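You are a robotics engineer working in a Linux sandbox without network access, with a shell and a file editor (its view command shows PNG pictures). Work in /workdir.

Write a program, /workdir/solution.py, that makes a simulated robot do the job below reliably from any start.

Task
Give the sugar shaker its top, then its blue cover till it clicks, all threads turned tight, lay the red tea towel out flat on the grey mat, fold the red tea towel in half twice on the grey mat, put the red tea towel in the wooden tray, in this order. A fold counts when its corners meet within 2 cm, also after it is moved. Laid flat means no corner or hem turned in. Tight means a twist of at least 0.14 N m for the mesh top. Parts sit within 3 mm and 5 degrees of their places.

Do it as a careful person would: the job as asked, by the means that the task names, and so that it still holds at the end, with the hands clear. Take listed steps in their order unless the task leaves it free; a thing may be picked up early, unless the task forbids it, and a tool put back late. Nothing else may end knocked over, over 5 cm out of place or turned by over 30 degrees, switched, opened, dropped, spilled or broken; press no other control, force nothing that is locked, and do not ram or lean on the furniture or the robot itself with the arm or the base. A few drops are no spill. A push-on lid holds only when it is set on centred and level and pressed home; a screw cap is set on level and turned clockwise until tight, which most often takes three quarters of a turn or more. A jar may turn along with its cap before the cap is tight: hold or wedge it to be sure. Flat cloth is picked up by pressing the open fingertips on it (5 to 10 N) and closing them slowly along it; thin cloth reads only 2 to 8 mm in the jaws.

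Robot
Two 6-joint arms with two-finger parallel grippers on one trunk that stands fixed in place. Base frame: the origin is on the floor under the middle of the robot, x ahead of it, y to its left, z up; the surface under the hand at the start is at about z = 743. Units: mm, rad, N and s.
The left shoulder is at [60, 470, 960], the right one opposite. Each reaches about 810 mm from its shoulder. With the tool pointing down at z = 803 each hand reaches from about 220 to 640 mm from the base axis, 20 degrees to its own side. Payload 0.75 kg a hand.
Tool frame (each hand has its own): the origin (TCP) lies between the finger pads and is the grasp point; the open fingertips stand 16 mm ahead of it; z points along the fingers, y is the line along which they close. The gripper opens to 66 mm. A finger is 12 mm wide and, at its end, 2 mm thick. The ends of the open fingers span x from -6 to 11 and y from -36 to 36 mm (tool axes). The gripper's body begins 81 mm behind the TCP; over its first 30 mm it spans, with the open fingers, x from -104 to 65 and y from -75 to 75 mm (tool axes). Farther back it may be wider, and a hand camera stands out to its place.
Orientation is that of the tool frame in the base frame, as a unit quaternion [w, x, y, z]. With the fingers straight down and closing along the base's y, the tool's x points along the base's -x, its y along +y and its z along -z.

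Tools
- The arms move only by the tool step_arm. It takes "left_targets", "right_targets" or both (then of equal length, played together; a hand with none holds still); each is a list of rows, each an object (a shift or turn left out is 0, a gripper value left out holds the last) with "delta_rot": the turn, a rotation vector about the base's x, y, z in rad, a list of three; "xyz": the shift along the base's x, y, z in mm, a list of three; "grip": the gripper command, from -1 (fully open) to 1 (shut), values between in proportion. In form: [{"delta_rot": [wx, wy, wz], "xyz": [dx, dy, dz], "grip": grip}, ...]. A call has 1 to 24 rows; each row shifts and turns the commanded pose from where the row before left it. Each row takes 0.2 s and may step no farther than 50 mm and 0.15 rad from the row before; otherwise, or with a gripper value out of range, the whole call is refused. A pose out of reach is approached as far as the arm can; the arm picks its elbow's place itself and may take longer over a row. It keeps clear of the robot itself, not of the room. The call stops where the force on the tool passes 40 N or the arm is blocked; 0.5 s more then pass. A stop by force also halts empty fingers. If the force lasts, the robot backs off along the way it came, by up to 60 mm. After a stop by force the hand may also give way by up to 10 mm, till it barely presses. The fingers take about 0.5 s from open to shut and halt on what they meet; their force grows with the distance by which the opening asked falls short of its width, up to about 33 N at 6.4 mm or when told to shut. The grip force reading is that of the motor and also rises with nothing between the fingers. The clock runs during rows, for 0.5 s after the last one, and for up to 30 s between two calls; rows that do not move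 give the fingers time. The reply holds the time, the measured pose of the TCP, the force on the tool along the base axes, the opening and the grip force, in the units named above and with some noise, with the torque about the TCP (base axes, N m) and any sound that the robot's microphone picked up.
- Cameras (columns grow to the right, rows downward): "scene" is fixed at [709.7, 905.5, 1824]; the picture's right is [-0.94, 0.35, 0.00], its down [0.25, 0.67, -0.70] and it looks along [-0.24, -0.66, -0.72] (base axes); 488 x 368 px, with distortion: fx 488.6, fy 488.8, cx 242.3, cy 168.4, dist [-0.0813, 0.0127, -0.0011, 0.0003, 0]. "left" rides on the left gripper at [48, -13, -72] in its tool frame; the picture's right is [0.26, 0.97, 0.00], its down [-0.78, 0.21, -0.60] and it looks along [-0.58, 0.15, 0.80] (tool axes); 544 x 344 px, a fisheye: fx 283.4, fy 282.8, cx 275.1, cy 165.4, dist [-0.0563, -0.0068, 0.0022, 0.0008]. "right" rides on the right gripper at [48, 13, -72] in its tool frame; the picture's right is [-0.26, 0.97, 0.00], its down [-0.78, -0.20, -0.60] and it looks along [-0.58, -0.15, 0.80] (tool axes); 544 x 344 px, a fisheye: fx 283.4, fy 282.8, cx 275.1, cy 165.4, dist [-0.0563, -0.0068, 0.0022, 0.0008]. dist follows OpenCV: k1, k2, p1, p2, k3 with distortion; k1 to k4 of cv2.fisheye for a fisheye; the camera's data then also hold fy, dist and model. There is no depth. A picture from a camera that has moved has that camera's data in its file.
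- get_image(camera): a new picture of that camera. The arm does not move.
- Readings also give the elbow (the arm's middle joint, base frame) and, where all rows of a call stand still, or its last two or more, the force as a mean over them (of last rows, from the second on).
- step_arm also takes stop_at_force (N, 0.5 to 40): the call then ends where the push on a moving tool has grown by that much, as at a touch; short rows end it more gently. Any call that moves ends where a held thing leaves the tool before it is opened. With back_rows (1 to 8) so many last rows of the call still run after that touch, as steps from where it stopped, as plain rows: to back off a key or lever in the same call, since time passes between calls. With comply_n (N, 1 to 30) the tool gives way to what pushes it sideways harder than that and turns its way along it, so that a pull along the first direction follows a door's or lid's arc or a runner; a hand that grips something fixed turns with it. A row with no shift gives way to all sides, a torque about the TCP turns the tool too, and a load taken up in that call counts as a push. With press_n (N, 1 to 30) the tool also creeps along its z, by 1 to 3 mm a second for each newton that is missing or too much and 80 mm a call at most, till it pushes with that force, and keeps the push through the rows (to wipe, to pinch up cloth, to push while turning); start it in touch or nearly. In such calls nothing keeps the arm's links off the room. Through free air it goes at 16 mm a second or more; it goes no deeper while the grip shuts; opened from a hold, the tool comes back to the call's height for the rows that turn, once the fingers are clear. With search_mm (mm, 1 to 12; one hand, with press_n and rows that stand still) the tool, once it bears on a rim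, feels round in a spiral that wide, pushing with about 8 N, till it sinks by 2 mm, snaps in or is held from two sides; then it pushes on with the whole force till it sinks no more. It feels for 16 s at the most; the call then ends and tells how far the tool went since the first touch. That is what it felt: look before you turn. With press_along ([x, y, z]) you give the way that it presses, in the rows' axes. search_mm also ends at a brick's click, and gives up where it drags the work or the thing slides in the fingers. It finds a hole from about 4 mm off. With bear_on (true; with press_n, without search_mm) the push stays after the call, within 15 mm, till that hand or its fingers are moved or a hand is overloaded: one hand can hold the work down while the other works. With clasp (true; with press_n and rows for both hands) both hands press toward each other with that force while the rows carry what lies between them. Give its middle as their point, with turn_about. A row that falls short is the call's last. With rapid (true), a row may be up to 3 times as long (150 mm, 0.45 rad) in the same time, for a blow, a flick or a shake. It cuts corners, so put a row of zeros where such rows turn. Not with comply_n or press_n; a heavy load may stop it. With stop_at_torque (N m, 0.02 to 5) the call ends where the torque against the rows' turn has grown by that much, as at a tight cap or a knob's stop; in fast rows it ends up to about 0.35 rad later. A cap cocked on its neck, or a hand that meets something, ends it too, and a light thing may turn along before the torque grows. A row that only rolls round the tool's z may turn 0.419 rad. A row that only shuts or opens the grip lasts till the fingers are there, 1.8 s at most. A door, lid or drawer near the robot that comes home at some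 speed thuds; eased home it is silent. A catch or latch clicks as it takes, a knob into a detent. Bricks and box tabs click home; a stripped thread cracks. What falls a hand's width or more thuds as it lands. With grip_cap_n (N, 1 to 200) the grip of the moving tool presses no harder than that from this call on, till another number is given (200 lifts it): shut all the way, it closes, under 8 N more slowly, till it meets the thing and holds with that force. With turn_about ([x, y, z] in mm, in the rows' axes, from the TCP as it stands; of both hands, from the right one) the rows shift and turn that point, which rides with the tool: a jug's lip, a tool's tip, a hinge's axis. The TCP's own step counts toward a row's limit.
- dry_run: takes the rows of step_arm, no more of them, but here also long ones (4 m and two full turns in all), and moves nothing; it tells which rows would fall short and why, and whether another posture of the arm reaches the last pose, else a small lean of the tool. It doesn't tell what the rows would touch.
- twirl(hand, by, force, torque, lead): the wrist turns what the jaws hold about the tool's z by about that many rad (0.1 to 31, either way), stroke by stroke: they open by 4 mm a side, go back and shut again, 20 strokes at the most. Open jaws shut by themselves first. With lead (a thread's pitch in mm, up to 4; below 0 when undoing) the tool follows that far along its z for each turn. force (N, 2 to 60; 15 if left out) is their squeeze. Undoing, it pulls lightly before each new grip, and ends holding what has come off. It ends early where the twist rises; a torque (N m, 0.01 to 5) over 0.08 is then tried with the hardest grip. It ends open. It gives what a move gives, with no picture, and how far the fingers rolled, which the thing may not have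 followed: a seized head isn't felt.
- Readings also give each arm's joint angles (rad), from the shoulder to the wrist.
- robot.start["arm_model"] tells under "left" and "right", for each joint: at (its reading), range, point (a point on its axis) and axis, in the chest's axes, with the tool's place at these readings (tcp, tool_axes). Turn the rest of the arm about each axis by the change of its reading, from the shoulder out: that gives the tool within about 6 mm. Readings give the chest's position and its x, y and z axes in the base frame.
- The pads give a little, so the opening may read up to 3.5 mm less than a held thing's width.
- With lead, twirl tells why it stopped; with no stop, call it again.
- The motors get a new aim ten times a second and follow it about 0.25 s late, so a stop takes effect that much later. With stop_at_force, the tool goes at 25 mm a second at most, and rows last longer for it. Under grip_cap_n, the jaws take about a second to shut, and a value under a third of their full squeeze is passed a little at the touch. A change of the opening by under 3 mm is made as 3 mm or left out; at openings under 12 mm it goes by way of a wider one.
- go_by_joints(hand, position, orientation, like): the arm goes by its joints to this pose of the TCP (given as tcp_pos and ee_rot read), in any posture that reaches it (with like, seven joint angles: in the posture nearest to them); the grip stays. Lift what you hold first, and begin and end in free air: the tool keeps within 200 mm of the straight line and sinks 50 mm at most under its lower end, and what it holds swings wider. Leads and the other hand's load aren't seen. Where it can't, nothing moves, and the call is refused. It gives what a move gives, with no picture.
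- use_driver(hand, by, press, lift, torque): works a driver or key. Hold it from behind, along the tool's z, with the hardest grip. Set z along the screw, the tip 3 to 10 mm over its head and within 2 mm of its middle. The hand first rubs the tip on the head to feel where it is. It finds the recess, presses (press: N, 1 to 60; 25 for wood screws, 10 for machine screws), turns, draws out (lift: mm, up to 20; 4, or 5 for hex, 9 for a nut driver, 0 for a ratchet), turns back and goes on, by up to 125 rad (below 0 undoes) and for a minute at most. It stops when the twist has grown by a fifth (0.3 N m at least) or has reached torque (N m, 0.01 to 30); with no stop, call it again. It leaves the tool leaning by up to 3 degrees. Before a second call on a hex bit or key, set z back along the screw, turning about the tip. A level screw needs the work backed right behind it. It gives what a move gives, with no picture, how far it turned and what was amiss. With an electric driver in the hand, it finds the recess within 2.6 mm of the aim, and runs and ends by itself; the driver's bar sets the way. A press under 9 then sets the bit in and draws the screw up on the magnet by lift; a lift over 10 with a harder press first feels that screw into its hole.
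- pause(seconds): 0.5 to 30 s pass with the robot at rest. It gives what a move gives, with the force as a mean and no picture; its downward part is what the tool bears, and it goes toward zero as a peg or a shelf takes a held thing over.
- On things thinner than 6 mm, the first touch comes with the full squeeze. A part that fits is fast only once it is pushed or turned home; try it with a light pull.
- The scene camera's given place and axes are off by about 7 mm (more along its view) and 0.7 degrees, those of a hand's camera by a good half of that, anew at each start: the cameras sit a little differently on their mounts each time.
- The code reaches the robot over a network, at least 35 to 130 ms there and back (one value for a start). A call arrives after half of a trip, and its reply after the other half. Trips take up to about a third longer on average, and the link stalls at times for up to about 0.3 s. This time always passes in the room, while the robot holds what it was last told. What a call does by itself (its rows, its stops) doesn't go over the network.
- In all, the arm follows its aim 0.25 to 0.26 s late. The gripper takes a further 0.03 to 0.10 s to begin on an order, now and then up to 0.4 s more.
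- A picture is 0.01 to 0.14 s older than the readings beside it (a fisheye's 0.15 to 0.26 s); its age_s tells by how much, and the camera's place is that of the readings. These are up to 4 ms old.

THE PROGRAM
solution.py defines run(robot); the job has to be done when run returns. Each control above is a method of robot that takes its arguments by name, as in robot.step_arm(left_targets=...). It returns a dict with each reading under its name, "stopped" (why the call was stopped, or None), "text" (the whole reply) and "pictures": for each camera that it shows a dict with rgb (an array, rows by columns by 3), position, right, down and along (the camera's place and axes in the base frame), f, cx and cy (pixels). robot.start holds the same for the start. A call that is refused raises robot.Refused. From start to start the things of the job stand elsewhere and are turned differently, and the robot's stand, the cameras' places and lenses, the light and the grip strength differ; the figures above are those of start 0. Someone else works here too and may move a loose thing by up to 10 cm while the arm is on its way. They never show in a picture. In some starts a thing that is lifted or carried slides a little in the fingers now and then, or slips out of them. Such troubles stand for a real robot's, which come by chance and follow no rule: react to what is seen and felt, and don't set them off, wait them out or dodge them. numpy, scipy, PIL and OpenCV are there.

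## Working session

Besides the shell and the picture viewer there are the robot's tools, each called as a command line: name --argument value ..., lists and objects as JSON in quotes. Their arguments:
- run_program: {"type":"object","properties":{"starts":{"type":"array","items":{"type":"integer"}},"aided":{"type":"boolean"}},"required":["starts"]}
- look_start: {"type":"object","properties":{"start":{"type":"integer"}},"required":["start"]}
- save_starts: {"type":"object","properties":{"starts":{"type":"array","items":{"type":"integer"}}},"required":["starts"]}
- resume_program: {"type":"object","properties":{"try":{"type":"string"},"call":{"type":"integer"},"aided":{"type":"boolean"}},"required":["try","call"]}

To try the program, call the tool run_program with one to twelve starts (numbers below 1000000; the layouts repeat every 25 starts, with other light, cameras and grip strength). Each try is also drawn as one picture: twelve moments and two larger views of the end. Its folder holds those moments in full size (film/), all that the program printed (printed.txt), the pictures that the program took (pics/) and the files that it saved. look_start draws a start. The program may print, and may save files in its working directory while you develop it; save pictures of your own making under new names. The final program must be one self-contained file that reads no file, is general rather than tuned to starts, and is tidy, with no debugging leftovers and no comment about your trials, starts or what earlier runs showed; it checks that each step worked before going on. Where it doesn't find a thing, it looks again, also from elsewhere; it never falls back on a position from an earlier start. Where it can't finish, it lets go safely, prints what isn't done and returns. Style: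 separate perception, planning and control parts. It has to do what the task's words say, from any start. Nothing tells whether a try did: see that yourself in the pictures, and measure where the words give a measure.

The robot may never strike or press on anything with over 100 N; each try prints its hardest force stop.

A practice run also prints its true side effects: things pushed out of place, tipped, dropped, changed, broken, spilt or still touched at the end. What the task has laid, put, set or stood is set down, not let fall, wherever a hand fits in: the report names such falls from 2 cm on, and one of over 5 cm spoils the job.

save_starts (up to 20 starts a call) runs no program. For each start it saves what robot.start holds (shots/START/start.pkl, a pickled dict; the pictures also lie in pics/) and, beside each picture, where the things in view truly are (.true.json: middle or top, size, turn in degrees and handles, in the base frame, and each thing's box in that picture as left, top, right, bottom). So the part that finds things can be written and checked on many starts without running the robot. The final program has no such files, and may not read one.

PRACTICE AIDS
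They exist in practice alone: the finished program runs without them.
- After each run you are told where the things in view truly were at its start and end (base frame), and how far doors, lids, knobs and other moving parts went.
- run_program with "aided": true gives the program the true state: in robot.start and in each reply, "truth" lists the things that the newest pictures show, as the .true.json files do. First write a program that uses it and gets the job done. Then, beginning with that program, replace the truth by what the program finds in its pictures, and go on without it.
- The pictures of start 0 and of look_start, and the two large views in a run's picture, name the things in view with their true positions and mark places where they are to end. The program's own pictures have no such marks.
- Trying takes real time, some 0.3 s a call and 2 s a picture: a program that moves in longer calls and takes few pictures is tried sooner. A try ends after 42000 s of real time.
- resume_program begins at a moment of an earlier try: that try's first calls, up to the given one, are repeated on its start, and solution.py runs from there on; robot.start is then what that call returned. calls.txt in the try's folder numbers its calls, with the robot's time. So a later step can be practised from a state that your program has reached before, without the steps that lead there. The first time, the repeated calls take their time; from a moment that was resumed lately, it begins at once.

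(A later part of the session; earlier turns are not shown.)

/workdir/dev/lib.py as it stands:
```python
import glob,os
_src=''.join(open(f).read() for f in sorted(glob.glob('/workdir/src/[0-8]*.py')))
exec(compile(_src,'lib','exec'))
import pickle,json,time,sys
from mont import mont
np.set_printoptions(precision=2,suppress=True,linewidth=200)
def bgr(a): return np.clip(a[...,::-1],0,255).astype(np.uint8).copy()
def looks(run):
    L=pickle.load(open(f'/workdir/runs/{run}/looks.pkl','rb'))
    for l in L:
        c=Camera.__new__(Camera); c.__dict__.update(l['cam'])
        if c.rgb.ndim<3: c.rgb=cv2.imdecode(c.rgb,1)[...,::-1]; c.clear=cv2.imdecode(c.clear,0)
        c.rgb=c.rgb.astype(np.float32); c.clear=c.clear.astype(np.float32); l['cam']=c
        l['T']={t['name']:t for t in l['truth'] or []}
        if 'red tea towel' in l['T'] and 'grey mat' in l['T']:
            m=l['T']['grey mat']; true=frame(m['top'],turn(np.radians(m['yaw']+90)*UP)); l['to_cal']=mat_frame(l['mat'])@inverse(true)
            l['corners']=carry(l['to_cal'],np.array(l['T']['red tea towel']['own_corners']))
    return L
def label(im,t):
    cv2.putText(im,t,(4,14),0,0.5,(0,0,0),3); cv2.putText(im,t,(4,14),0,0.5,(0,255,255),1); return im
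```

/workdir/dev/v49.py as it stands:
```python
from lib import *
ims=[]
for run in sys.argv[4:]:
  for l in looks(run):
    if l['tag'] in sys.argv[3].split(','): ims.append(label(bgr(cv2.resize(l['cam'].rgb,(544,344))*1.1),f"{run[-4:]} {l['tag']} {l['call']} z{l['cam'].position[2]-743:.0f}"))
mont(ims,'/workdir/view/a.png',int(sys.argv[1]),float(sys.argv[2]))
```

```bash
cd /workdir; grep -E ">>|press_n" runs/077_start207/log.txt | cut -c1-230; cd dev; rm -f ../view/a.png; python3 v49.py 3 1.0 before,in3.0,in8.0,out,slid 077_start207
```

```text
[4 658s] >> before tip [ 561.6 -217.1] b 27 own 1 [ 536.3 -208.9  744. ] rel [-25.3   8.1] depth [20.5] [252, 384, 281, 406]
[10 666s]    . step_arm {'press_n': 3.0, 'press_along': [0.0, 0.0, -1.0]} [3] 3.1s r p[555.4, -213.9, 762.5] F[-1.9, -1.1, 7.3] M[-0.11, 0.19, 0.02] w0.0 g25.6 
[12 667s] >> down [ 556.5 -208.9  745.7] [[286, -238, 744], [537, -207, 744], [567, 173, 746], [286, 167, 747]]
[13 670s]    . step_arm {'press_n': 3.0, 'press_along': [0.0, 0.0, -1.0]} [12] 8.2s r p[536.7, -197.7, 762.4] F[10.9, 4.1, 6.5] M[-0.14, 0.17, 0.04] w0.0 g25.9 
[15 672s] >> slid [ 537.5 -192.7  745.7] [[286, -238, 744], [519, -192, 744], [567, 173, 746], [286, 167, 747]]
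[18 675s] >> in3.0 tip [ 550.8 -223. ] b 27 own 1 [ 535.2 -202.9  744. ] rel [-15.6  20. ] depth [23.8] [252, 378, 281, 406]
[22 681s]    . step_arm {'press_n': 3.0, 'press_along': [0.0, 0.0, -1.0]} [3] 2.3s r p[524.8, -198.7, 761.6] F[-7.4, -3.8, 7.1] M[-0.12, 0.22, -0.02] w0.0 g23.8 
[24 682s] >> down [ 525.7 -193.7  744.9] [[285, -238, 744], [535, -203, 744], [567, 173, 746], [286, 167, 747]]
[25 685s]    . step_arm {'press_n': 3.0, 'press_along': [0.0, 0.0, -1.0]} [12] 8.0s r p[545.4, -216.8, 761.5] F[-8.0, -2.2, 5.9] M[-0.02, 0.02, -0.04] w0.0 g24.6 
[27 686s] >> slid [ 546.7 -211.9  744.8] [[306, -259, 744], [555, -218, 744], [574, 163, 745], [290, 149, 748]]
[30 690s] >> out tip [ 584.3 -224.1] b 27 own 1 [ 556.4 -219.8  744. ] rel [-27.9   4.3] depth [18.6] [254, 382, 284, 409]
[35 696s]    . step_arm {'press_n': 8.0, 'press_along': [0.0, 0.0, -1.0]} [3] 3.5s r p[576.6, -223.2, 762.4] F[-7.4, -4.0, 7.9] M[-0.15, 0.19, -0.02] w0.0 g26.0 
[37 697s] >> down [ 578.  -218.4  745.6] [[305, -260, 744], [558, -219, 744], [575, 161, 746], [291, 148, 748]]
[38 700s]    . step_arm {'press_n': 8.0, 'press_along': [0.0, 0.0, -1.0]} [12] 8.3s r p[563.9, -208.8, 762.4] F[12.2, 2.3, 10.8] M[-0.12, 0.18, 0.07] w0.0 g25.7 
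[40 702s] >> slid [ 565.2 -203.7  745.6] [[306, -261, 744], [546, -204, 744], [575, 161, 746], [291, 148, 748]]
[43 705s] >> in8.0 tip [ 555.  -253.2] b 6 own 1 [ 556.3 -215.8  744. ] rel [ 1.3 37.5] depth [23.1] [254, 378, 284, 410]
[48 712s]    . step_arm {'press_n': 3.0, 'press_along': [0.0, 0.0, -1.0]} [3] 3.3s r p[532.9, -224.9, 761.5] F[0.5, 0.0, 8.2] M[-0.15, 0.15, 0.0] w0.0 g23.9 
[50 713s] >> down [ 533.8 -219.6  744.8] [[306, -261, 744], [556, -215, 744], [575, 161, 746], [291, 148, 748]]
[51 716s]    . step_arm {'press_n': 3.0, 'press_along': [0.0, 0.0, -1.0]} [12] 8.8s r p[545.3, -246.9, 761.3] F[-10.1, -2.5, 5.0] M[0.06, -0.17, -0.06] w0.0 g23.7 
[53 718s] >> slid [ 546.4 -241.9  744.6] [[318, -280, 744], [568, -236, 744], [582, 145, 745], [298, 129, 748]]
[56 721s] >> out tip [ 602.3 -238.3] b 5 own 1 [ 567.5 -239.7  744. ] rel [-34.8  -1.4] depth [23.7] [254, 382, 285, 409]
```

View /workdir/view/a.png

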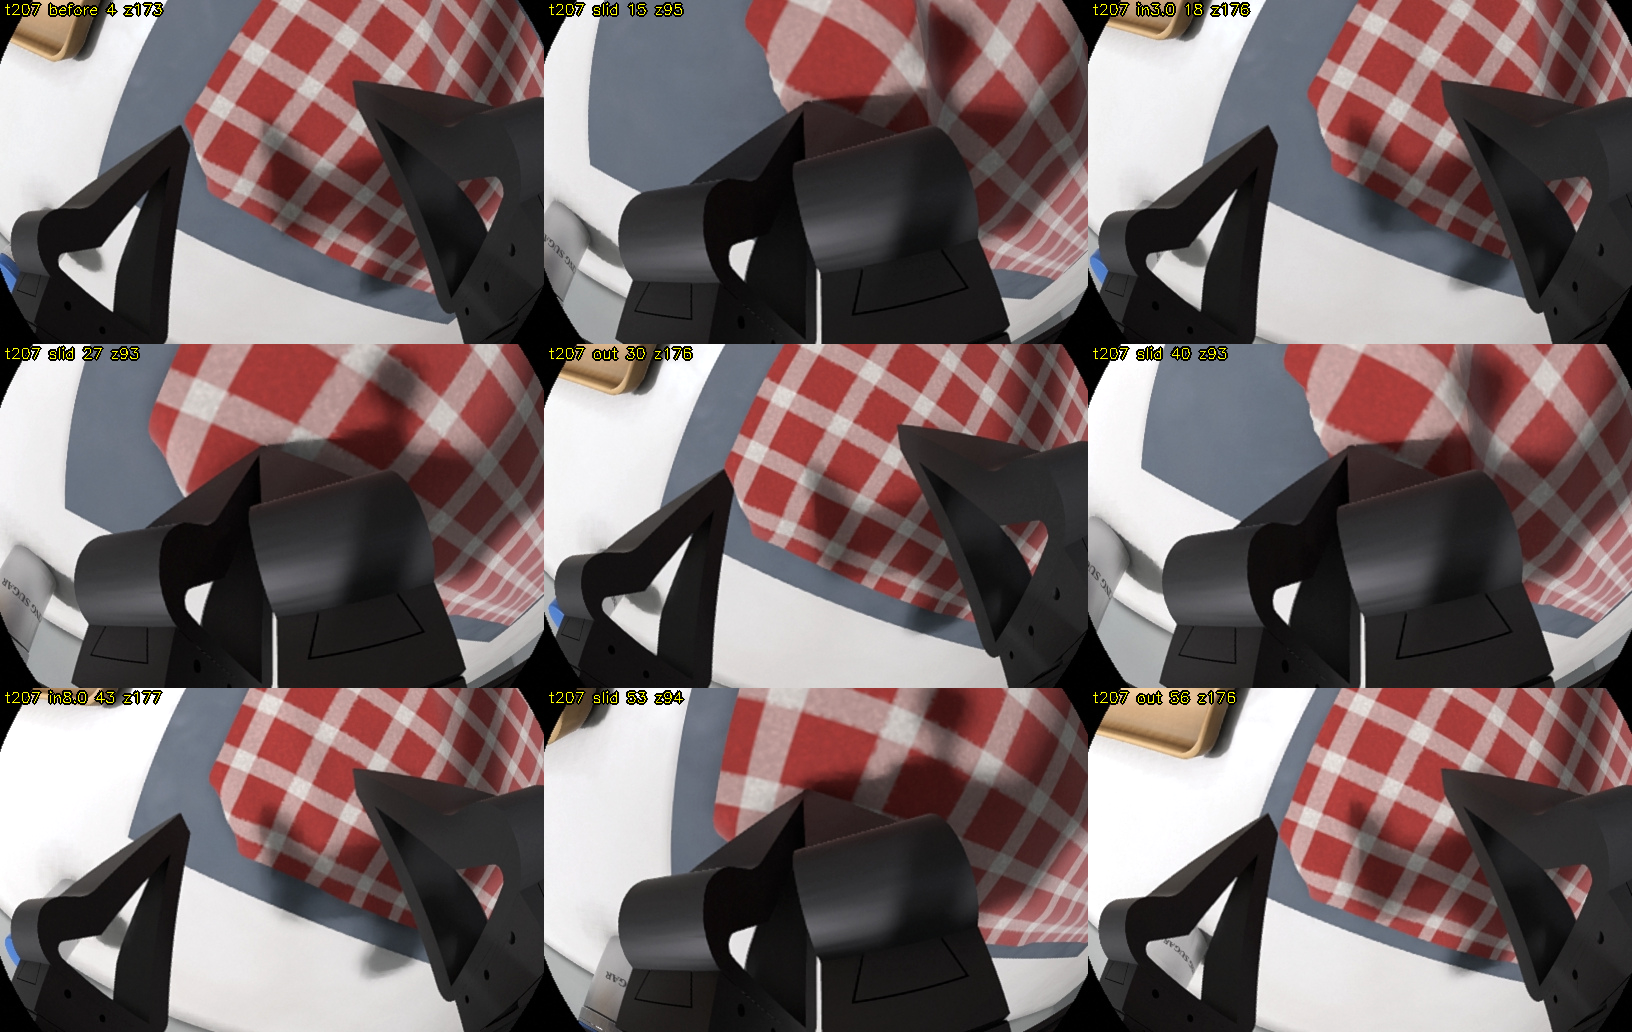

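```bash
cd /workdir && wc -l src/*.py && cat src/00_head.py src/68_cloth.py src/70_spread.py
```

```text
   162 src/00_head.py
   272 src/10_camera.py
   222 src/20_cloth_vision.py
   159 src/30_part_vision.py
   241 src/50_control.py
   108 src/60_setup.py
   429 src/65_shaker.py
    94 src/68_cloth.py
   375 src/70_spread.py
   207 src/74_fold.py
    21 src/90_run.py
  2290 total
"""Assemble the sugar shaker, then spread, fold and put away the red tea towel."""
import collections
import contextlib
import copy
import itertools
import re

import cv2
import numpy as np
from scipy.optimize import least_squares
from scipy.spatial.transform import Rotation

HANDS = ("left", "right")
SIDE = {"left": 1.0, "right": -1.0}
LEFT, UP = np.eye(3)[1:]

# Sizes of the things and heights of the surfaces, in mm.
TABLE_Z = 740.0
MAT_Z = 743.0
MAT_SIZE = np.array([350.0, 480.0])
TABLE_AREA = (220.0, 860.0, -720.0, 700.0)
TOWEL_SIZE = np.array([280.0, 410.0])
PLAID_PERIOD = 39.0
TRAY_SIZE = np.array([280.0, 220.0])
TRAY_FLOOR_Z = 745.0
TRAY_RIM_Z = 765.0

# The hand, in the tool's frame: the point between the fingertips, one finger from its inner face outward,
# and balls (centre and radius) that enclose the whole.
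TIP = np.array([3.0, 0.0, 15.0])
FINGER_HULL = np.array([[-3, -1, 15], [10, -1, 15], [10, 3, 15], [-3, 3, 15], [-10, -1, -60], [22, -1, -55],
                        [24, 14, -25], [28, 26, -45], [30, 29, -70], [-10, -1, -80]], float)
HAND_BALLS = np.array([[0, 25, -5, 28], [0, -25, -5, 28], [0, 35, -45, 38], [0, -35, -45, 38], [0, 45, -95, 48],
                       [0, -45, -95, 48], [-75, 0, -105, 52], [50, 0, -85, 42], [0, 0, -150, 60]], float)


class Failure(Exception):
    """A step could not be finished."""


# ======================================================================================
# Geometry
# ======================================================================================

def turn(vector):
    return cv2.Rodrigues(np.asarray(vector, float))[0]


def turn_vector(matrix):
    return Rotation.from_matrix(matrix).as_rotvec()


def unit(vector):
    vector = np.asarray(vector, float)
    return vector / np.maximum(np.linalg.norm(vector, axis=-1, keepdims=True), 1e-9)


def length(vector):
    return np.linalg.norm(vector, axis=-1)


def heading(vector):
    return float(np.arctan2(vector[1], vector[0]))


def level_direction(angle):
    return np.array([np.cos(angle), np.sin(angle), 0.0])


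def wrap(angle):
    return (angle + np.pi) % (2 * np.pi) - np.pi


def at_height(point, z):
    return np.array([point[0], point[1], z], float)


def frame(position, axes=np.eye(3)):
    pose = np.eye(4)
    pose[:3, :3] = axes
    pose[:3, 3] = position
    return pose


def inverse(pose):
    return frame(-pose[:3, :3].T @ pose[:3, 3], pose[:3, :3].T)


def carry(pose, points):
    return np.asarray(points, float) @ pose[:3, :3].T + pose[:3, 3]


def shifted(pose, shift):
    return frame(pose[:3, 3] + shift, pose[:3, :3])


def blend(start, end, share):
    axes = turn(share * turn_vector(end[:3, :3] @ start[:3, :3].T)) @ start[:3, :3]
    return frame(start[:3, 3] + share * (end[:3, 3] - start[:3, 3]), axes)


def pose_gap(start, end):
    """Distance and angle between two poses."""
    return length(end[:3, 3] - start[:3, 3]), length(turn_vector(end[:3, :3] @ start[:3, :3].T))


def tool_pose(position, azimuth, lean=0.0, roll=0.0):
    """The fingers point down, lean toward the azimuth and close across it."""
    axes = turn(azimuth * UP) @ turn([0, -lean, 0]) @ np.diag([-1.0, 1.0, -1.0]) @ turn(roll * UP)
    return frame(position, axes)


def tip_pose(tip, axes):
    """The pose with these axes that puts the fingertips at a point."""
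    return frame(np.asarray(tip, float) - axes[:3, :3] @ TIP, axes[:3, :3])


def other(hand):
    return HANDS[1 - HANDS.index(hand)]


class Chain:
    """Kinematics of one arm."""

    JOINTS = [0, 1, 3, 4, 5, 6]
    STRAIGHTEST_ELBOW = 0.45

    def __init__(self, model, chest):
        self.home = np.array(model["at"])[self.JOINTS]
        self.points = np.array(model["point"])[self.JOINTS] + chest
        self.axes = unit(np.array(model["axis"])[self.JOINTS])
        self.limits = np.array(model["range"])[self.JOINTS].T
        self.limits[0, 2] = self.STRAIGHTEST_ELBOW
        tool_axes = Rotation.from_matrix(np.array(model["tool_axes"]).T).as_matrix()
        self.tool = frame(np.array(model["tcp"]) + chest, tool_axes)
        self.shoulder = self.points[1]

    def links(self, joints):
        """The tool's pose and, for each joint, its axis and a point on it."""
        pose, axes, points = np.eye(4), [], []
        for axis, point, angle in zip(self.axes, self.points, joints - self.home):
            axes.append(pose[:3, :3] @ axis)
            points.append(carry(pose, point))
            rotation = turn(axis * angle)
            pose = pose @ frame(point - rotation @ point, rotation)
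        return pose @ self.tool, np.array(axes), np.array(points)

    def pose(self, joints):
        return self.links(joints)[0]

    def solve(self, goal, joints):
        """Joint angles near the given ones that reach the goal, and the miss in mm."""
        for _ in range(40):
            pose, axes, points = self.links(joints)
            error = np.r_[goal[:3, 3] - pose[:3, 3], 200 * turn_vector(goal[:3, :3] @ pose[:3, :3].T)]
            if length(error) < 0.05:
                break
            jacobian = np.hstack([np.cross(axes, pose[:3, 3] - points), 200 * axes])
            step = np.linalg.solve(jacobian @ jacobian.T + 25 * np.eye(6), jacobian @ error)
            joints = np.clip(joints + step * min(1.0, 0.4 / np.abs(step).max()), *self.limits)
        return joints, length(error)


# ======================================================================================
# Planning: handling cloth
# ======================================================================================

PINCH_FORCE = 7.0
FIRM_GRIP = 14.0
THINNEST_GRIP, THICKEST_GRIP = 0.05, 25.0
DOWN = [0.0, 0.0, -1.0]


def holds_cloth(arm):
    return THINNEST_GRIP < arm.opening < THICKEST_GRIP


def through(*stations):
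    return {hand: [station[hand] for station in stations] for hand in stations[0]}


def pinch_pose(arm, point, closing):
    """Both fingertips on the table round a point, closing along a heading; None if out of reach."""
    azimuth = min(closing + np.pi / 2, closing - np.pi / 2, key=lambda angle: abs(wrap(angle - arm.bearing(point))))
    for lean in np.arange(0.0, 0.85, 0.05):
        pose = tip_pose(at_height(point, MAT_Z + 2), tool_pose(np.zeros(3), azimuth, lean))
        if arm.reaches(pose) and arm.reaches(shifted(pose, 50 * UP)):
            return pose
    return None


def pinch_inside(cloth, arm, opening):
    """The pinch nearest to the middle of the towel that has both fingertips well on the cloth."""
    closing = arm.bearing(cloth.centre) + np.pi / 2
    offsets = np.mgrid[-90:91:3.0, -90:91:3.0].reshape(2, -1).T
    pads = np.array(list(itertools.product((-opening / 2, 0, opening / 2), (-4, 4))))
    depth = cloth.depth(cloth.centre + offsets[:, None] + pads @ turn(closing * UP)[:2, :2].T).min(1)
    return pinch_pose(arm, cloth.centre + offsets[np.argmin(length(offsets) + 5 * np.clip(12 - depth, 0, None))], closing)


def press_through(rig, rows, force):
    """Plays rows while pressing down, and goes on where cloth that shifts between the closing fingers ends a call."""
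    while all(rows.values()):
        stop = re.search(r"row (\d+).*left the tool", rig.send(rows, press_n=force, press_along=DOWN)["stopped"] or "")
        if stop is None:
            break
        rows = {hand: part[max(int(stop[1]), 1):] for hand, part in rows.items()}


def slide_fingers(rig, shifts, start, end, force, count=10):
    """Changes the opening slowly while the fingertips press down and each hand makes its shift."""
    openings = np.linspace(start, end, count + 1)[1:]
    press_through(rig, {hand: [{"xyz": (shift / count + 0.001 * UP).tolist(), "grip": grip_for(opening)} for opening in openings]
                        + [{"xyz": [0.0, 0.0, 0.0]}] * 2 for hand, shift in shifts.items()}, force)


def touch_down(rig, poses, opening, force):
    """Sets the fingertips on the cloth and presses."""
    rig.move({hand: shifted(pose, 50 * UP) for hand, pose in poses.items()}, grip=grip_for(opening))
    rig.settle({hand: shifted(pose, 15 * UP) for hand, pose in poses.items()}, tolerance=2.5, speed=120.0)
    rig.move(poses, speed=60.0)
    rig.hold_still(list(poses), [None] * 3, press_n=force, press_along=DOWN)


def pinch(rig, poses, opening, force=PINCH_FORCE, shifts=None):
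    """Presses the open fingertips on the cloth and closes them slowly along it; lets go again unless all hands hold it."""
    hands = list(poses)
    if any(pose is None for pose in poses.values()):
        return False
    touch_down(rig, poses, opening, force)
    slide_fingers(rig, shifts or dict.fromkeys(hands, np.zeros(3)), opening, 0.0, force)
    for arm in [rig.arms[hand] for hand in hands] * 2:
        if arm.squeeze < FIRM_GRIP:
            rig.hold_still([arm.hand], [grip_for(arm.opening + 4), SHUT, None])
    held = all(holds_cloth(rig.arms[hand]) for hand in hands)
    if not held:
        let_go(rig, hands, opening)
    return held


def carry_cloth(rig, goals, holding, speed=170.0, **options):
    """A move that fails if one of the holding hands loses the towel."""
    stopped = rig.move(goals, speed=speed, **options)["stopped"]
    if not all(holds_cloth(rig.arms[hand]) for hand in holding):
        raise Failure("the towel slipped out of the fingers")
    if stopped:
        rig.move({hand: goal[-1] if isinstance(goal, list) else goal for hand, goal in goals.items()}, speed=speed)


def lifted(rig, hands, height):
    return {hand: rig.arms[hand].leaned(rig.arms[hand].tip + height * UP, rig.arms[hand].pose) for hand in hands}


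def let_go(rig, hands, opening):
    rig.hold_still(hands, [grip_for(opening)])
    rig.move(lifted(rig, hands, 80.0), speed=120.0)

# ======================================================================================
# Planning: spreading the towel
# ======================================================================================

HANG_POINT = np.array([390.0, 0.0, 1310.0])
HANGING_ROLL = -2.4
CATCH_Z = 860.0
FIRST_DROP = 330.0
LONGEST_DROP = 475.0
CATCH_INSET = 20.0
CORNER_OPENING = 44.0
CORNER_MARGINS = np.array([12.0, 9.0])
BEFORE_TABLE = -205.0
MAT_MARGIN = 16.0
DOG_EAR = 6.5
STRETCH_INSET = 22.0
STRETCH_FORCE = 3.0
OVERDRAW = np.array([6.0, 8.0])

# A hold on a corner: the angle from the tool's azimuth to the corner's bisector, how far inside the long and the short
# hem it is, and whether the cloth is pinched up into a ridge.
Hold = collections.namedtuple("Hold", "angle inset ridged")
CAUGHT = Hold(0.0, np.array([13.0, 20.0]), False)


def side_by_side(x, y, z, span, lean):
    return {hand: facing(hand, [x, y + SIDE[hand] * span / 2, z], lean) for hand in HANDS}


def hanging(hand, inward, roll, place=HANG_POINT, lean=1.4):
    """A hand that holds the towel up, rolled as far as the wrist goes so that a corner caught from below hangs unbent."""
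    roll *= 1 - 0.3 * (inward - 0.92)
    return tip_pose(place, tool_pose(np.zeros(3), -SIDE[hand] * inward, lean, -SIDE[hand] * roll))


def half_hanging(arm, roll, goal):
    """The pose half way between holding the towel from above and hanging it up, half way to the goal."""
    return hanging(arm.hand, 0.8, 0.6 * roll, (arm.tip + goal) / 2, 0.9)


def catch_lowest_corner(rig, holder, roll, drop):
    """Takes the hanging towel's lowest corner edge-on with the free hand; gives its distance from the grip."""
    catcher, grip = other(holder), HANG_POINT.copy()

    def turns(share):
        return np.radians(10 + 85 * share), np.radians(80 + 40 * share)

    def towel_frame(share):
        return frame(grip, turn(-SIDE[holder] * turns(share)[0] * UP))

    def holder_pose(share):
        return hanging(holder, turns(share)[0], roll, grip)

    def catching(share, tip, setback):
        pose = facing(catcher, carry(towel_frame(share), tip) + CATCH_INSET * UP, 1.3, turns(share)[1])
        return shifted(pose, -setback * unit(at_height(pose[:3, 2], 0)))

    def watching(share, tip, swing, distance):
        pose = facing(catcher, np.zeros(3), 0.95, turns(share)[1] + swing)
        eye = carry(towel_frame(share), tip) + 50 * UP - distance * unit(at_height(pose[:3, 2], 0))
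        return shifted(pose, eye - carry(pose, rig.calibration.seats[catcher][:3, 3]))

    def sightings(tip, stations, distance):
        """Looks from stations (share of the turn, swing round the tip); gives the tip and the sheet's heading."""
        eyes, guesses, widths = [], [], []
        for share, swing in stations:
            for further, aside in ((0.0, 0.0), (50.0, 0.0), (30.0, 40.0), (30.0, -40.0)):
                aim = at_height(np.clip(tip, -70, 70), np.clip(tip[2] - further, -LONGEST_DROP - 15, -200))
                view = watching(share, aim, swing, distance + further) @ frame([0.0, aside, 0.0])
                carry_cloth(rig, {holder: holder_pose(share), catcher: view}, [holder], rest=6)
                camera, to_towel = rig.look(catcher, hide_arms=False), inverse(towel_frame(share))
                found = lowest_tip(camera, at_height(carry(towel_frame(share), aim), grip[2]))
                if found is not None:
                    eyes.append(carry(to_towel, camera.position))
                    guesses.append(carry(to_towel, found[0]))
                    widths.append(found[1] / length(found[0] - camera.position))
                    tip = meeting_point(eyes, guesses)
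                    break
        if len(eyes) < 2 or length(tip[:2]) > 200 or not 150 < -tip[2] < LONGEST_DROP + 50:
            raise Failure("the hanging towel's lowest corner was not seen")
        return tip, sheet_heading([heading(tip - eye) for eye in eyes], np.array(widths) * length(tip - np.array(eyes)))

    rig.hold_still([catcher], [OPEN])
    tip, sheet = sightings(-drop * UP, [(share, 0.0) for share in (0.9, 0.5, 0.1)], 270.0)
    edge_on = min(np.linspace(0, 1, 21), key=lambda share: abs(np.sin(SIDE[holder] * sum(turns(share)) - sheet)))
    crosswise = np.clip(edge_on + (0.6 if edge_on < 0.5 else -0.6), 0, 1)
    grip[2] = np.clip(CATCH_Z - tip[2], grip[2] - 100, grip[2])
    for share in (edge_on, edge_on, crosswise, crosswise):
        while share > 0.5 and not rig.arms[catcher].reaches(watching(share, tip, 0.0, 230.0)):
            share -= 0.05
        swing = 0.38 if share < 0.42 and rig.arms[catcher].reaches(watching(share, tip, 0.38, 250.0)) else -0.38
        carry_cloth(rig, {holder: holder_pose(share), catcher: watching(share, tip, swing, 250.0)}, [holder], rest=4)
        tip = sightings(tip, [(share, swing), (share, 0.0)], 230.0)[0]
        rig.move({catcher: catching(share, tip, 110.0)})
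        rig.settle({catcher: [catching(share, tip, 70.0), catching(share, tip, -18.0)]}, tolerance=4.0, speed=120.0)
        rig.hold_still([catcher], [SHUT, None, None])
        if holds_cloth(rig.arms[catcher]):
            rig.arms[catcher].hold = CAUGHT
            return length(tip)
        rig.hold_still([catcher], [OPEN])
        rig.move({catcher: catching(share, tip, 110.0)})
    raise Failure("the hanging towel's lowest corner was missed")


def bring_level(rig, holder, roll, span):
    """Brings both hands, each with its corner, to the same height."""
    catcher, level = other(holder), side_by_side(HANG_POINT[0], 0.0, 1100.0, 0.75 * span, 0.3)
    carry_cloth(rig, through({holder: half_hanging(rig.arms[holder], roll, level[holder][:3, 3]),
                              catcher: blend(rig.arms[catcher].pose, level[catcher], 0.5)}, level), HANDS)


def hand_over(rig, holder, roll):
    """Leaves the towel to the other hand, which hangs it up."""
    taker, aside = other(holder), facing(holder, [HANG_POINT[0], SIDE[holder] * 300, 1080], 0.6)
    rig.hold_still([holder], [OPEN])
    carry_cloth(rig, {holder: aside}, [taker])
    carry_cloth(rig, {taker: [half_hanging(rig.arms[taker], roll, HANG_POINT), hanging(taker, 1.5, roll)]}, [taker])


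def holding_corner(arm, tip, inward):
    """The pose in which a held corner points along a level direction into the towel."""
    return arm.leaned(tip, tool_pose(np.zeros(3), heading(inward) - arm.hold.angle))


def pinch_corners(rig, end, corners):
    """Pinches corners of the far (end 1) or near (-1) long hem along that hem, while the inner fingers stay put."""
    poses, shifts = {}, {}
    for hand, corner in corners.items():
        hem, side = (level_direction(heading(corner.inward) + sign * end * SIDE[hand] * np.pi / 4) for sign in (1, -1))
        shifts[hand] = CORNER_OPENING / 2 * hem
        poses[hand] = pinch_pose(rig.arms[hand], corner.tip + (CORNER_MARGINS @ [side, hem] + shifts[hand])[:2], heading(hem))
    if not pinch(rig, poses, CORNER_OPENING, shifts=shifts):
        return False
    for hand, corner in corners.items():
        azimuth = heading(poses[hand][:3, 1]) - np.pi / 2
        rig.arms[hand].hold = Hold(heading(corner.inward) - azimuth, CORNER_MARGINS + [2.0, CORNER_OPENING], True)
    return True


def take_corner(rig, hand, corner, ends=(1, 1, 1)):
    """Pinches a corner after a close look at it; the ends say along which of its hems each try closes."""
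    for end in ends:
        corner = ClothMap(look_down(rig, {hand: corner.tip + 30 * corner.inward}, 200.0)).corner(corner.tip, corner.inward)
        if pinch_corners(rig, end, {hand: corner}):
            return
    raise Failure("the fingers closed without the towel")


def take_by_middle(rig, cloth):
    hand = nearest_hand(rig, cloth.centre)
    retire(rig, [other(hand)])
    if not pinch(rig, {hand: pinch_inside(cloth, rig.arms[hand], 44.0)}, 44.0):
        raise Failure("the fingers closed without the towel")
    return hand, FIRST_DROP


def take_by_corner(rig, cloth):
    hand, corner = min(itertools.product(HANDS, cloth.corners().values()),
                       key=lambda pair: 2 * pair[1].bluntness + ((rig.arms[pair[0]].distance(pair[1].tip) - 420) / 50) ** 2)
    retire(rig, [other(hand)])
    take_corner(rig, hand, corner, (1, -1, 1))
    return hand, LONGEST_DROP


def lift_towel(rig, cloth):
    """Picks the towel up, a heap by its middle and else by a corner, and hangs it up; gives the hand and the drop."""
    hand = nearest_hand(rig, cloth.centre)
    retire(rig, [other(hand)])
    cloth = ClothMap(cloth.cameras + look_twice(rig, hand, cloth.centre, 320.0), MAT_Z + 10)
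    if cloth.share < 0.04:
        raise Failure("the towel is not where it was seen")
    first, second = (take_by_middle, take_by_corner) if cloth.share < 0.48 else (take_by_corner, take_by_middle)
    try:
        hand, drop = first(rig, cloth)
    except Failure:
        hand, drop = second(rig, cloth)
    arm = rig.arms[hand]
    carry_cloth(rig, {hand: [lifted(rig, [hand], 130.0)[hand],
                             facing(hand, at_height((arm.tip + HANG_POINT) / 2, 1150.0), 1.0, 1.2),
                             hanging(hand, 1.5, 0.0)]}, [hand])
    return hand, drop


def lay_diagonal(rig, span):
    """Draws the towel by its taut diagonal onto the mat, so that both free corners show; the hands keep hold."""
    x, y = rig.calibration.mat[0] - MAT_SIZE[0] / 2 + MAT_MARGIN, max(rig.calibration.mat[1], 0.0)

    def station(x, height):
        return {hand: holding_corner(arm, [x, y + SIDE[hand] * (span - 4) / 2, MAT_Z + height], [0, -SIDE[hand]])
                for hand, arm in rig.arms.items()}

    carry_cloth(rig, through(station(450.0, 320.0), station(600.0, 275.0)), HANDS, rest=2)
    carry_cloth(rig, through(station(570.0, 235.0), station(x + 60, 40.0), station(x, 14.0)), HANDS, speed=140.0, rest=2)


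def flaps(camera, grips):
    """Of a towel doubled between two grips: the free end of each hand's long hem, and how surely its flap is on top."""
    long, short = TOWEL_SIZE[::-1] ** 2 / length(TOWEL_SIZE)
    ends, scores = {}, dict.fromkeys(HANDS, 0.0)
    for hand in HANDS:
        along = unit(grips[other(hand)] - grips[hand])
        across = SIDE[hand] * np.array([-along[1], along[0]])
        held = grips[hand] - CATCH_INSET * along
        try:
            ends[hand] = ClothMap([camera]).corner(held + long * along + 0.92 * np.sqrt(long * short) * across,
                                                   -across - 0.2 * along, 90.0)
        except Failure:
            continue
        hem = ends[hand].tip - held
        scores[hand] = stripes_along(camera, held + 0.28 * hem, held + 0.68 * hem, -SIDE[hand] * unit([-hem[1], hem[0]]))
    return ends, scores


def take_upper_flap(rig, favoured):
    """Moves one hand from the laid diagonal to the free corner on top; gives the other hand and whether it worked."""
    grips = {hand: arm.tip[:2] for hand, arm in rig.arms.items()}
    scores = flaps(rig.look("scene"), grips)[1]
    keeper = max(HANDS, key=lambda hand: scores[hand] + 0.1 * (hand == favoured))
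    free = other(keeper)
    let_go(rig, [free], 44.0)
    ends, scores = flaps(look_down(rig, {free: (grips[free] + grips[keeper]) / 2 + [110.0, 0.0]}, 300.0)[0], grips)
    if keeper not in ends or scores[keeper] < scores[free]:
        return keeper, False
    take_corner(rig, free, ends[keeper])
    return keeper, True


def take_long_hem(rig, holder, drop):
    """Changes hands at the hanging towel's lowest corner till a diagonal is held, and from it gets a long hem."""
    roll, favoured = 0.0, None
    for count in range(7):
        span = catch_lowest_corner(rig, holder, roll, drop)
        bring_level(rig, holder, roll, span)
        holder = other(holder)
        if count and span > TOWEL_SIZE[1] + 30:
            lay_diagonal(rig, min(span, LONGEST_DROP) - CATCH_INSET)
            holder, taken = take_upper_flap(rig, favoured)
            if taken:
                return
            favoured = other(holder)
            carry_cloth(rig, lifted(rig, [holder], 200.0), [holder])
        roll, drop = HANGING_ROLL, LONGEST_DROP
        hand_over(rig, other(holder), roll)
    raise Failure("no long hem of the towel was caught")


def towel_place(rig):
    """The frame of the spread towel's middle: on the mat, as near to the robot's middle as its margin lets it."""
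    slack, mat = (MAT_SIZE - TOWEL_SIZE) / 2 - MAT_MARGIN, mat_frame(rig.calibration.mat)
    return mat @ frame([-slack[0], np.clip(-mat[1, 3], -slack[1], slack[1]), 0.0])


def lay_by_hem(rig, end):
    """Hangs the towel up by the held hem and draws it out flat: by the far hem over the table's edge, or by the near one."""
    place, finish = towel_place(rig), end * TOWEL_SIZE[0] / 2

    def station(x, height):
        return {hand: holding_corner(arm, carry(place, [x - end * arm.hold.inset[0],
                                                        SIDE[hand] * (TOWEL_SIZE[1] / 2 - arm.hold.inset[1]), height]),
                                     [-end, -SIDE[hand]])
                for hand, arm in rig.arms.items()}

    carry_cloth(rig, through(lifted(rig, HANDS, 70.0), station(-20.0, 230.0), station(-20.0, 310.0)), HANDS)
    if end > 0:
        route = [(BEFORE_TABLE + 12, 300.0), (BEFORE_TABLE + 12, 70.0), (BEFORE_TABLE + 120, 50.0)]
    else:
        route = [(min(220.0, 650.0 - place[0, 3]), 285.0), (125.0, 245.0), (40.0, 185.0)]
    carry_cloth(rig, through(*[station(*point) for point in route + [(finish - 30 * end, 35.0), (finish, 12.0)]]), HANDS,
                speed=140.0)
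    rig.settle(station(finish, 4.0), tolerance=3.0, speed=60.0)
    rig.hold_still(HANDS, [grip_for(12.0)])
    slide_fingers(rig, {hand: arm.hold.ridged * SIDE[hand] * CORNER_OPENING / 2 * place[:3, 1] for hand, arm in rig.arms.items()},
                  12.0, CORNER_OPENING + 4, 2.0, 8)
    rig.move(lifted(rig, HANDS, 80.0), speed=120.0)


def find_towel(rig):
    """A rough map of the towel: by the scene camera, or else by the hands' cameras."""
    retire(rig, HANDS)
    for y in (None, 420.0, 200.0):
        cameras = ([rig.look("scene")] if y is None else
                   look_down(rig, {hand: np.array([470.0, SIDE[hand] * y]) for hand in HANDS}, 380.0))
        try:
            cloth = ClothMap(cameras, MAT_Z + 15)
        except Failure:
            continue
        if cloth.share > 0.07:
            return cloth
    raise Failure("the red towel was not found")


def survey(rig, place, *stations):
    """Maps the towel from above; each station gives a point of the place's frame for each hand that looks."""
    rise(rig, list(stations[0]), 860.0)
    return ClothMap([camera for station in stations for camera in
                     look_down(rig, {hand: carry(place, [*point, 0.0]) for hand, point in station.items()}, 230.0)])


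def bluntest(corners):
    return max(corner.bluntness for corner in corners.values())


def lies_flat(rig, cloth, corners):
    """Whether the towel fills its whole rectangle, and that on the mat."""
    place, miss = fit_rectangle(corners, TOWEL_SIZE)
    tips = carry(inverse(mat_frame(rig.calibration.mat)), [at_height(corner.tip, MAT_Z) for corner in corners.values()])
    return (miss < 7.5 and bluntest(corners) < DOG_EAR and cloth.dent(place, TOWEL_SIZE) < 10
            and np.all(np.abs(tips[:, :2]) < MAT_SIZE / 2 + 12))


def hem_flaws(corners):
    """For both long hems: how much is missing of their length and of their corners."""
    return {end: abs(size - TOWEL_SIZE[1]) + 2 * max(corners[end, hand].bluntness for hand in HANDS)
            for end, size in zip((1, -1), side_lengths(corners)[1])}


def stretch_diagonal(rig, corners):
    """Draws the ends of the slacker diagonal apart under the fingertips."""
    end = min((1, -1), key=lambda end: length(corners[end, "left"].tip - corners[-end, "right"].tip))
    place, poses, shifts = blend(fit_rectangle(corners, TOWEL_SIZE)[0], towel_place(rig), 0.25), {}, {}
    for hand, arm in rig.arms.items():
        corner, signs = corners[end * SIDE[hand], hand], np.array([end, 1.0]) * SIDE[hand]
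        point = at_height(corner.tip + STRETCH_INSET * corner.inward, MAT_Z + 3)
        poses[hand] = arm.leaned(point, upright(arm, point))
        shifts[hand] = carry(place, [*signs * (TOWEL_SIZE / 2 + OVERDRAW), 0.0]) - at_height(corner.tip, MAT_Z)
    touch_down(rig, poses, 0.0, STRETCH_FORCE)
    slide_fingers(rig, shifts, 0.0, 0.0, STRETCH_FORCE)
    rig.move(lifted(rig, HANDS, 80.0), speed=120.0)


def smooth_towel(rig):
    """Stretches the opened towel, or lays it anew by its better hem, till it is flat; gives its map."""
    end, lays, pulls = 1, 0, 0
    while True:
        cloth = survey(rig, towel_place(rig), *({hand: (x, SIDE[hand] * y) for hand in HANDS} for x, y in ((115, 185), (-125, 165))))
        if cloth.share < 0.75:
            raise Failure("the towel did not open")
        corners = cloth.corners()
        if lies_flat(rig, cloth, corners):
            return cloth
        turned_in = bluntest(corners) >= DOG_EAR or side_lengths(corners)[1].min() < TOWEL_SIZE[1] - 22
        if pulls < (1 if turned_in else 3) and fit_rectangle(corners, TOWEL_SIZE)[1] < 30:
            stretch_diagonal(rig, corners)
            pulls += 1
            continue
        flaws = hem_flaws(corners)
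        end = end if flaws[end] + 8 < flaws[-end] else -end
        if lays == 3 or flaws[end] > 45:
            raise Failure("the towel did not come to lie flat")
        lays, pulls = lays + 1, 0
        if pinch_corners(rig, end, {hand: corners[end, hand] for hand in HANDS}):
            lay_by_hem(rig, end)


def spread_towel(rig):
    """Lays the towel out flat on the mat; gives its map."""
    take_long_hem(rig, *lift_towel(rig, find_towel(rig)))
    lay_by_hem(rig, 1)
    return smooth_towel(rig)


def put_towel_down(rig):
    """Lays the towel on the mat if a hand holds it up, lets go and takes the hands away."""
    idle, arm = sorted(rig.arms.values(), key=lambda arm: (holds_cloth(arm), arm.opening < THICKEST_GRIP, arm.tip[2]))
    hand, place = arm.hand, towel_place(rig)
    rig.hold_still([idle.hand], [OPEN])
    retire(rig, [idle.hand])
    if arm.opening < THICKEST_GRIP and arm.tip[2] > MAT_Z + 30:
        rise(rig, [hand], 1100.0)
        rig.roll(hand, -arm.joints[5])
        route = [at_height(place[:3, 3] * [0.9, 0, 0], 1100.0), carry(place, [0.0, SIDE[hand] * 160, 15.0])]
        rig.move({hand: [arm.leaned(point, upright(arm, point)) for point in route]}, speed=170.0)
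    rig.hold_still([hand], [OPEN])
    retire(rig, HANDS)
```

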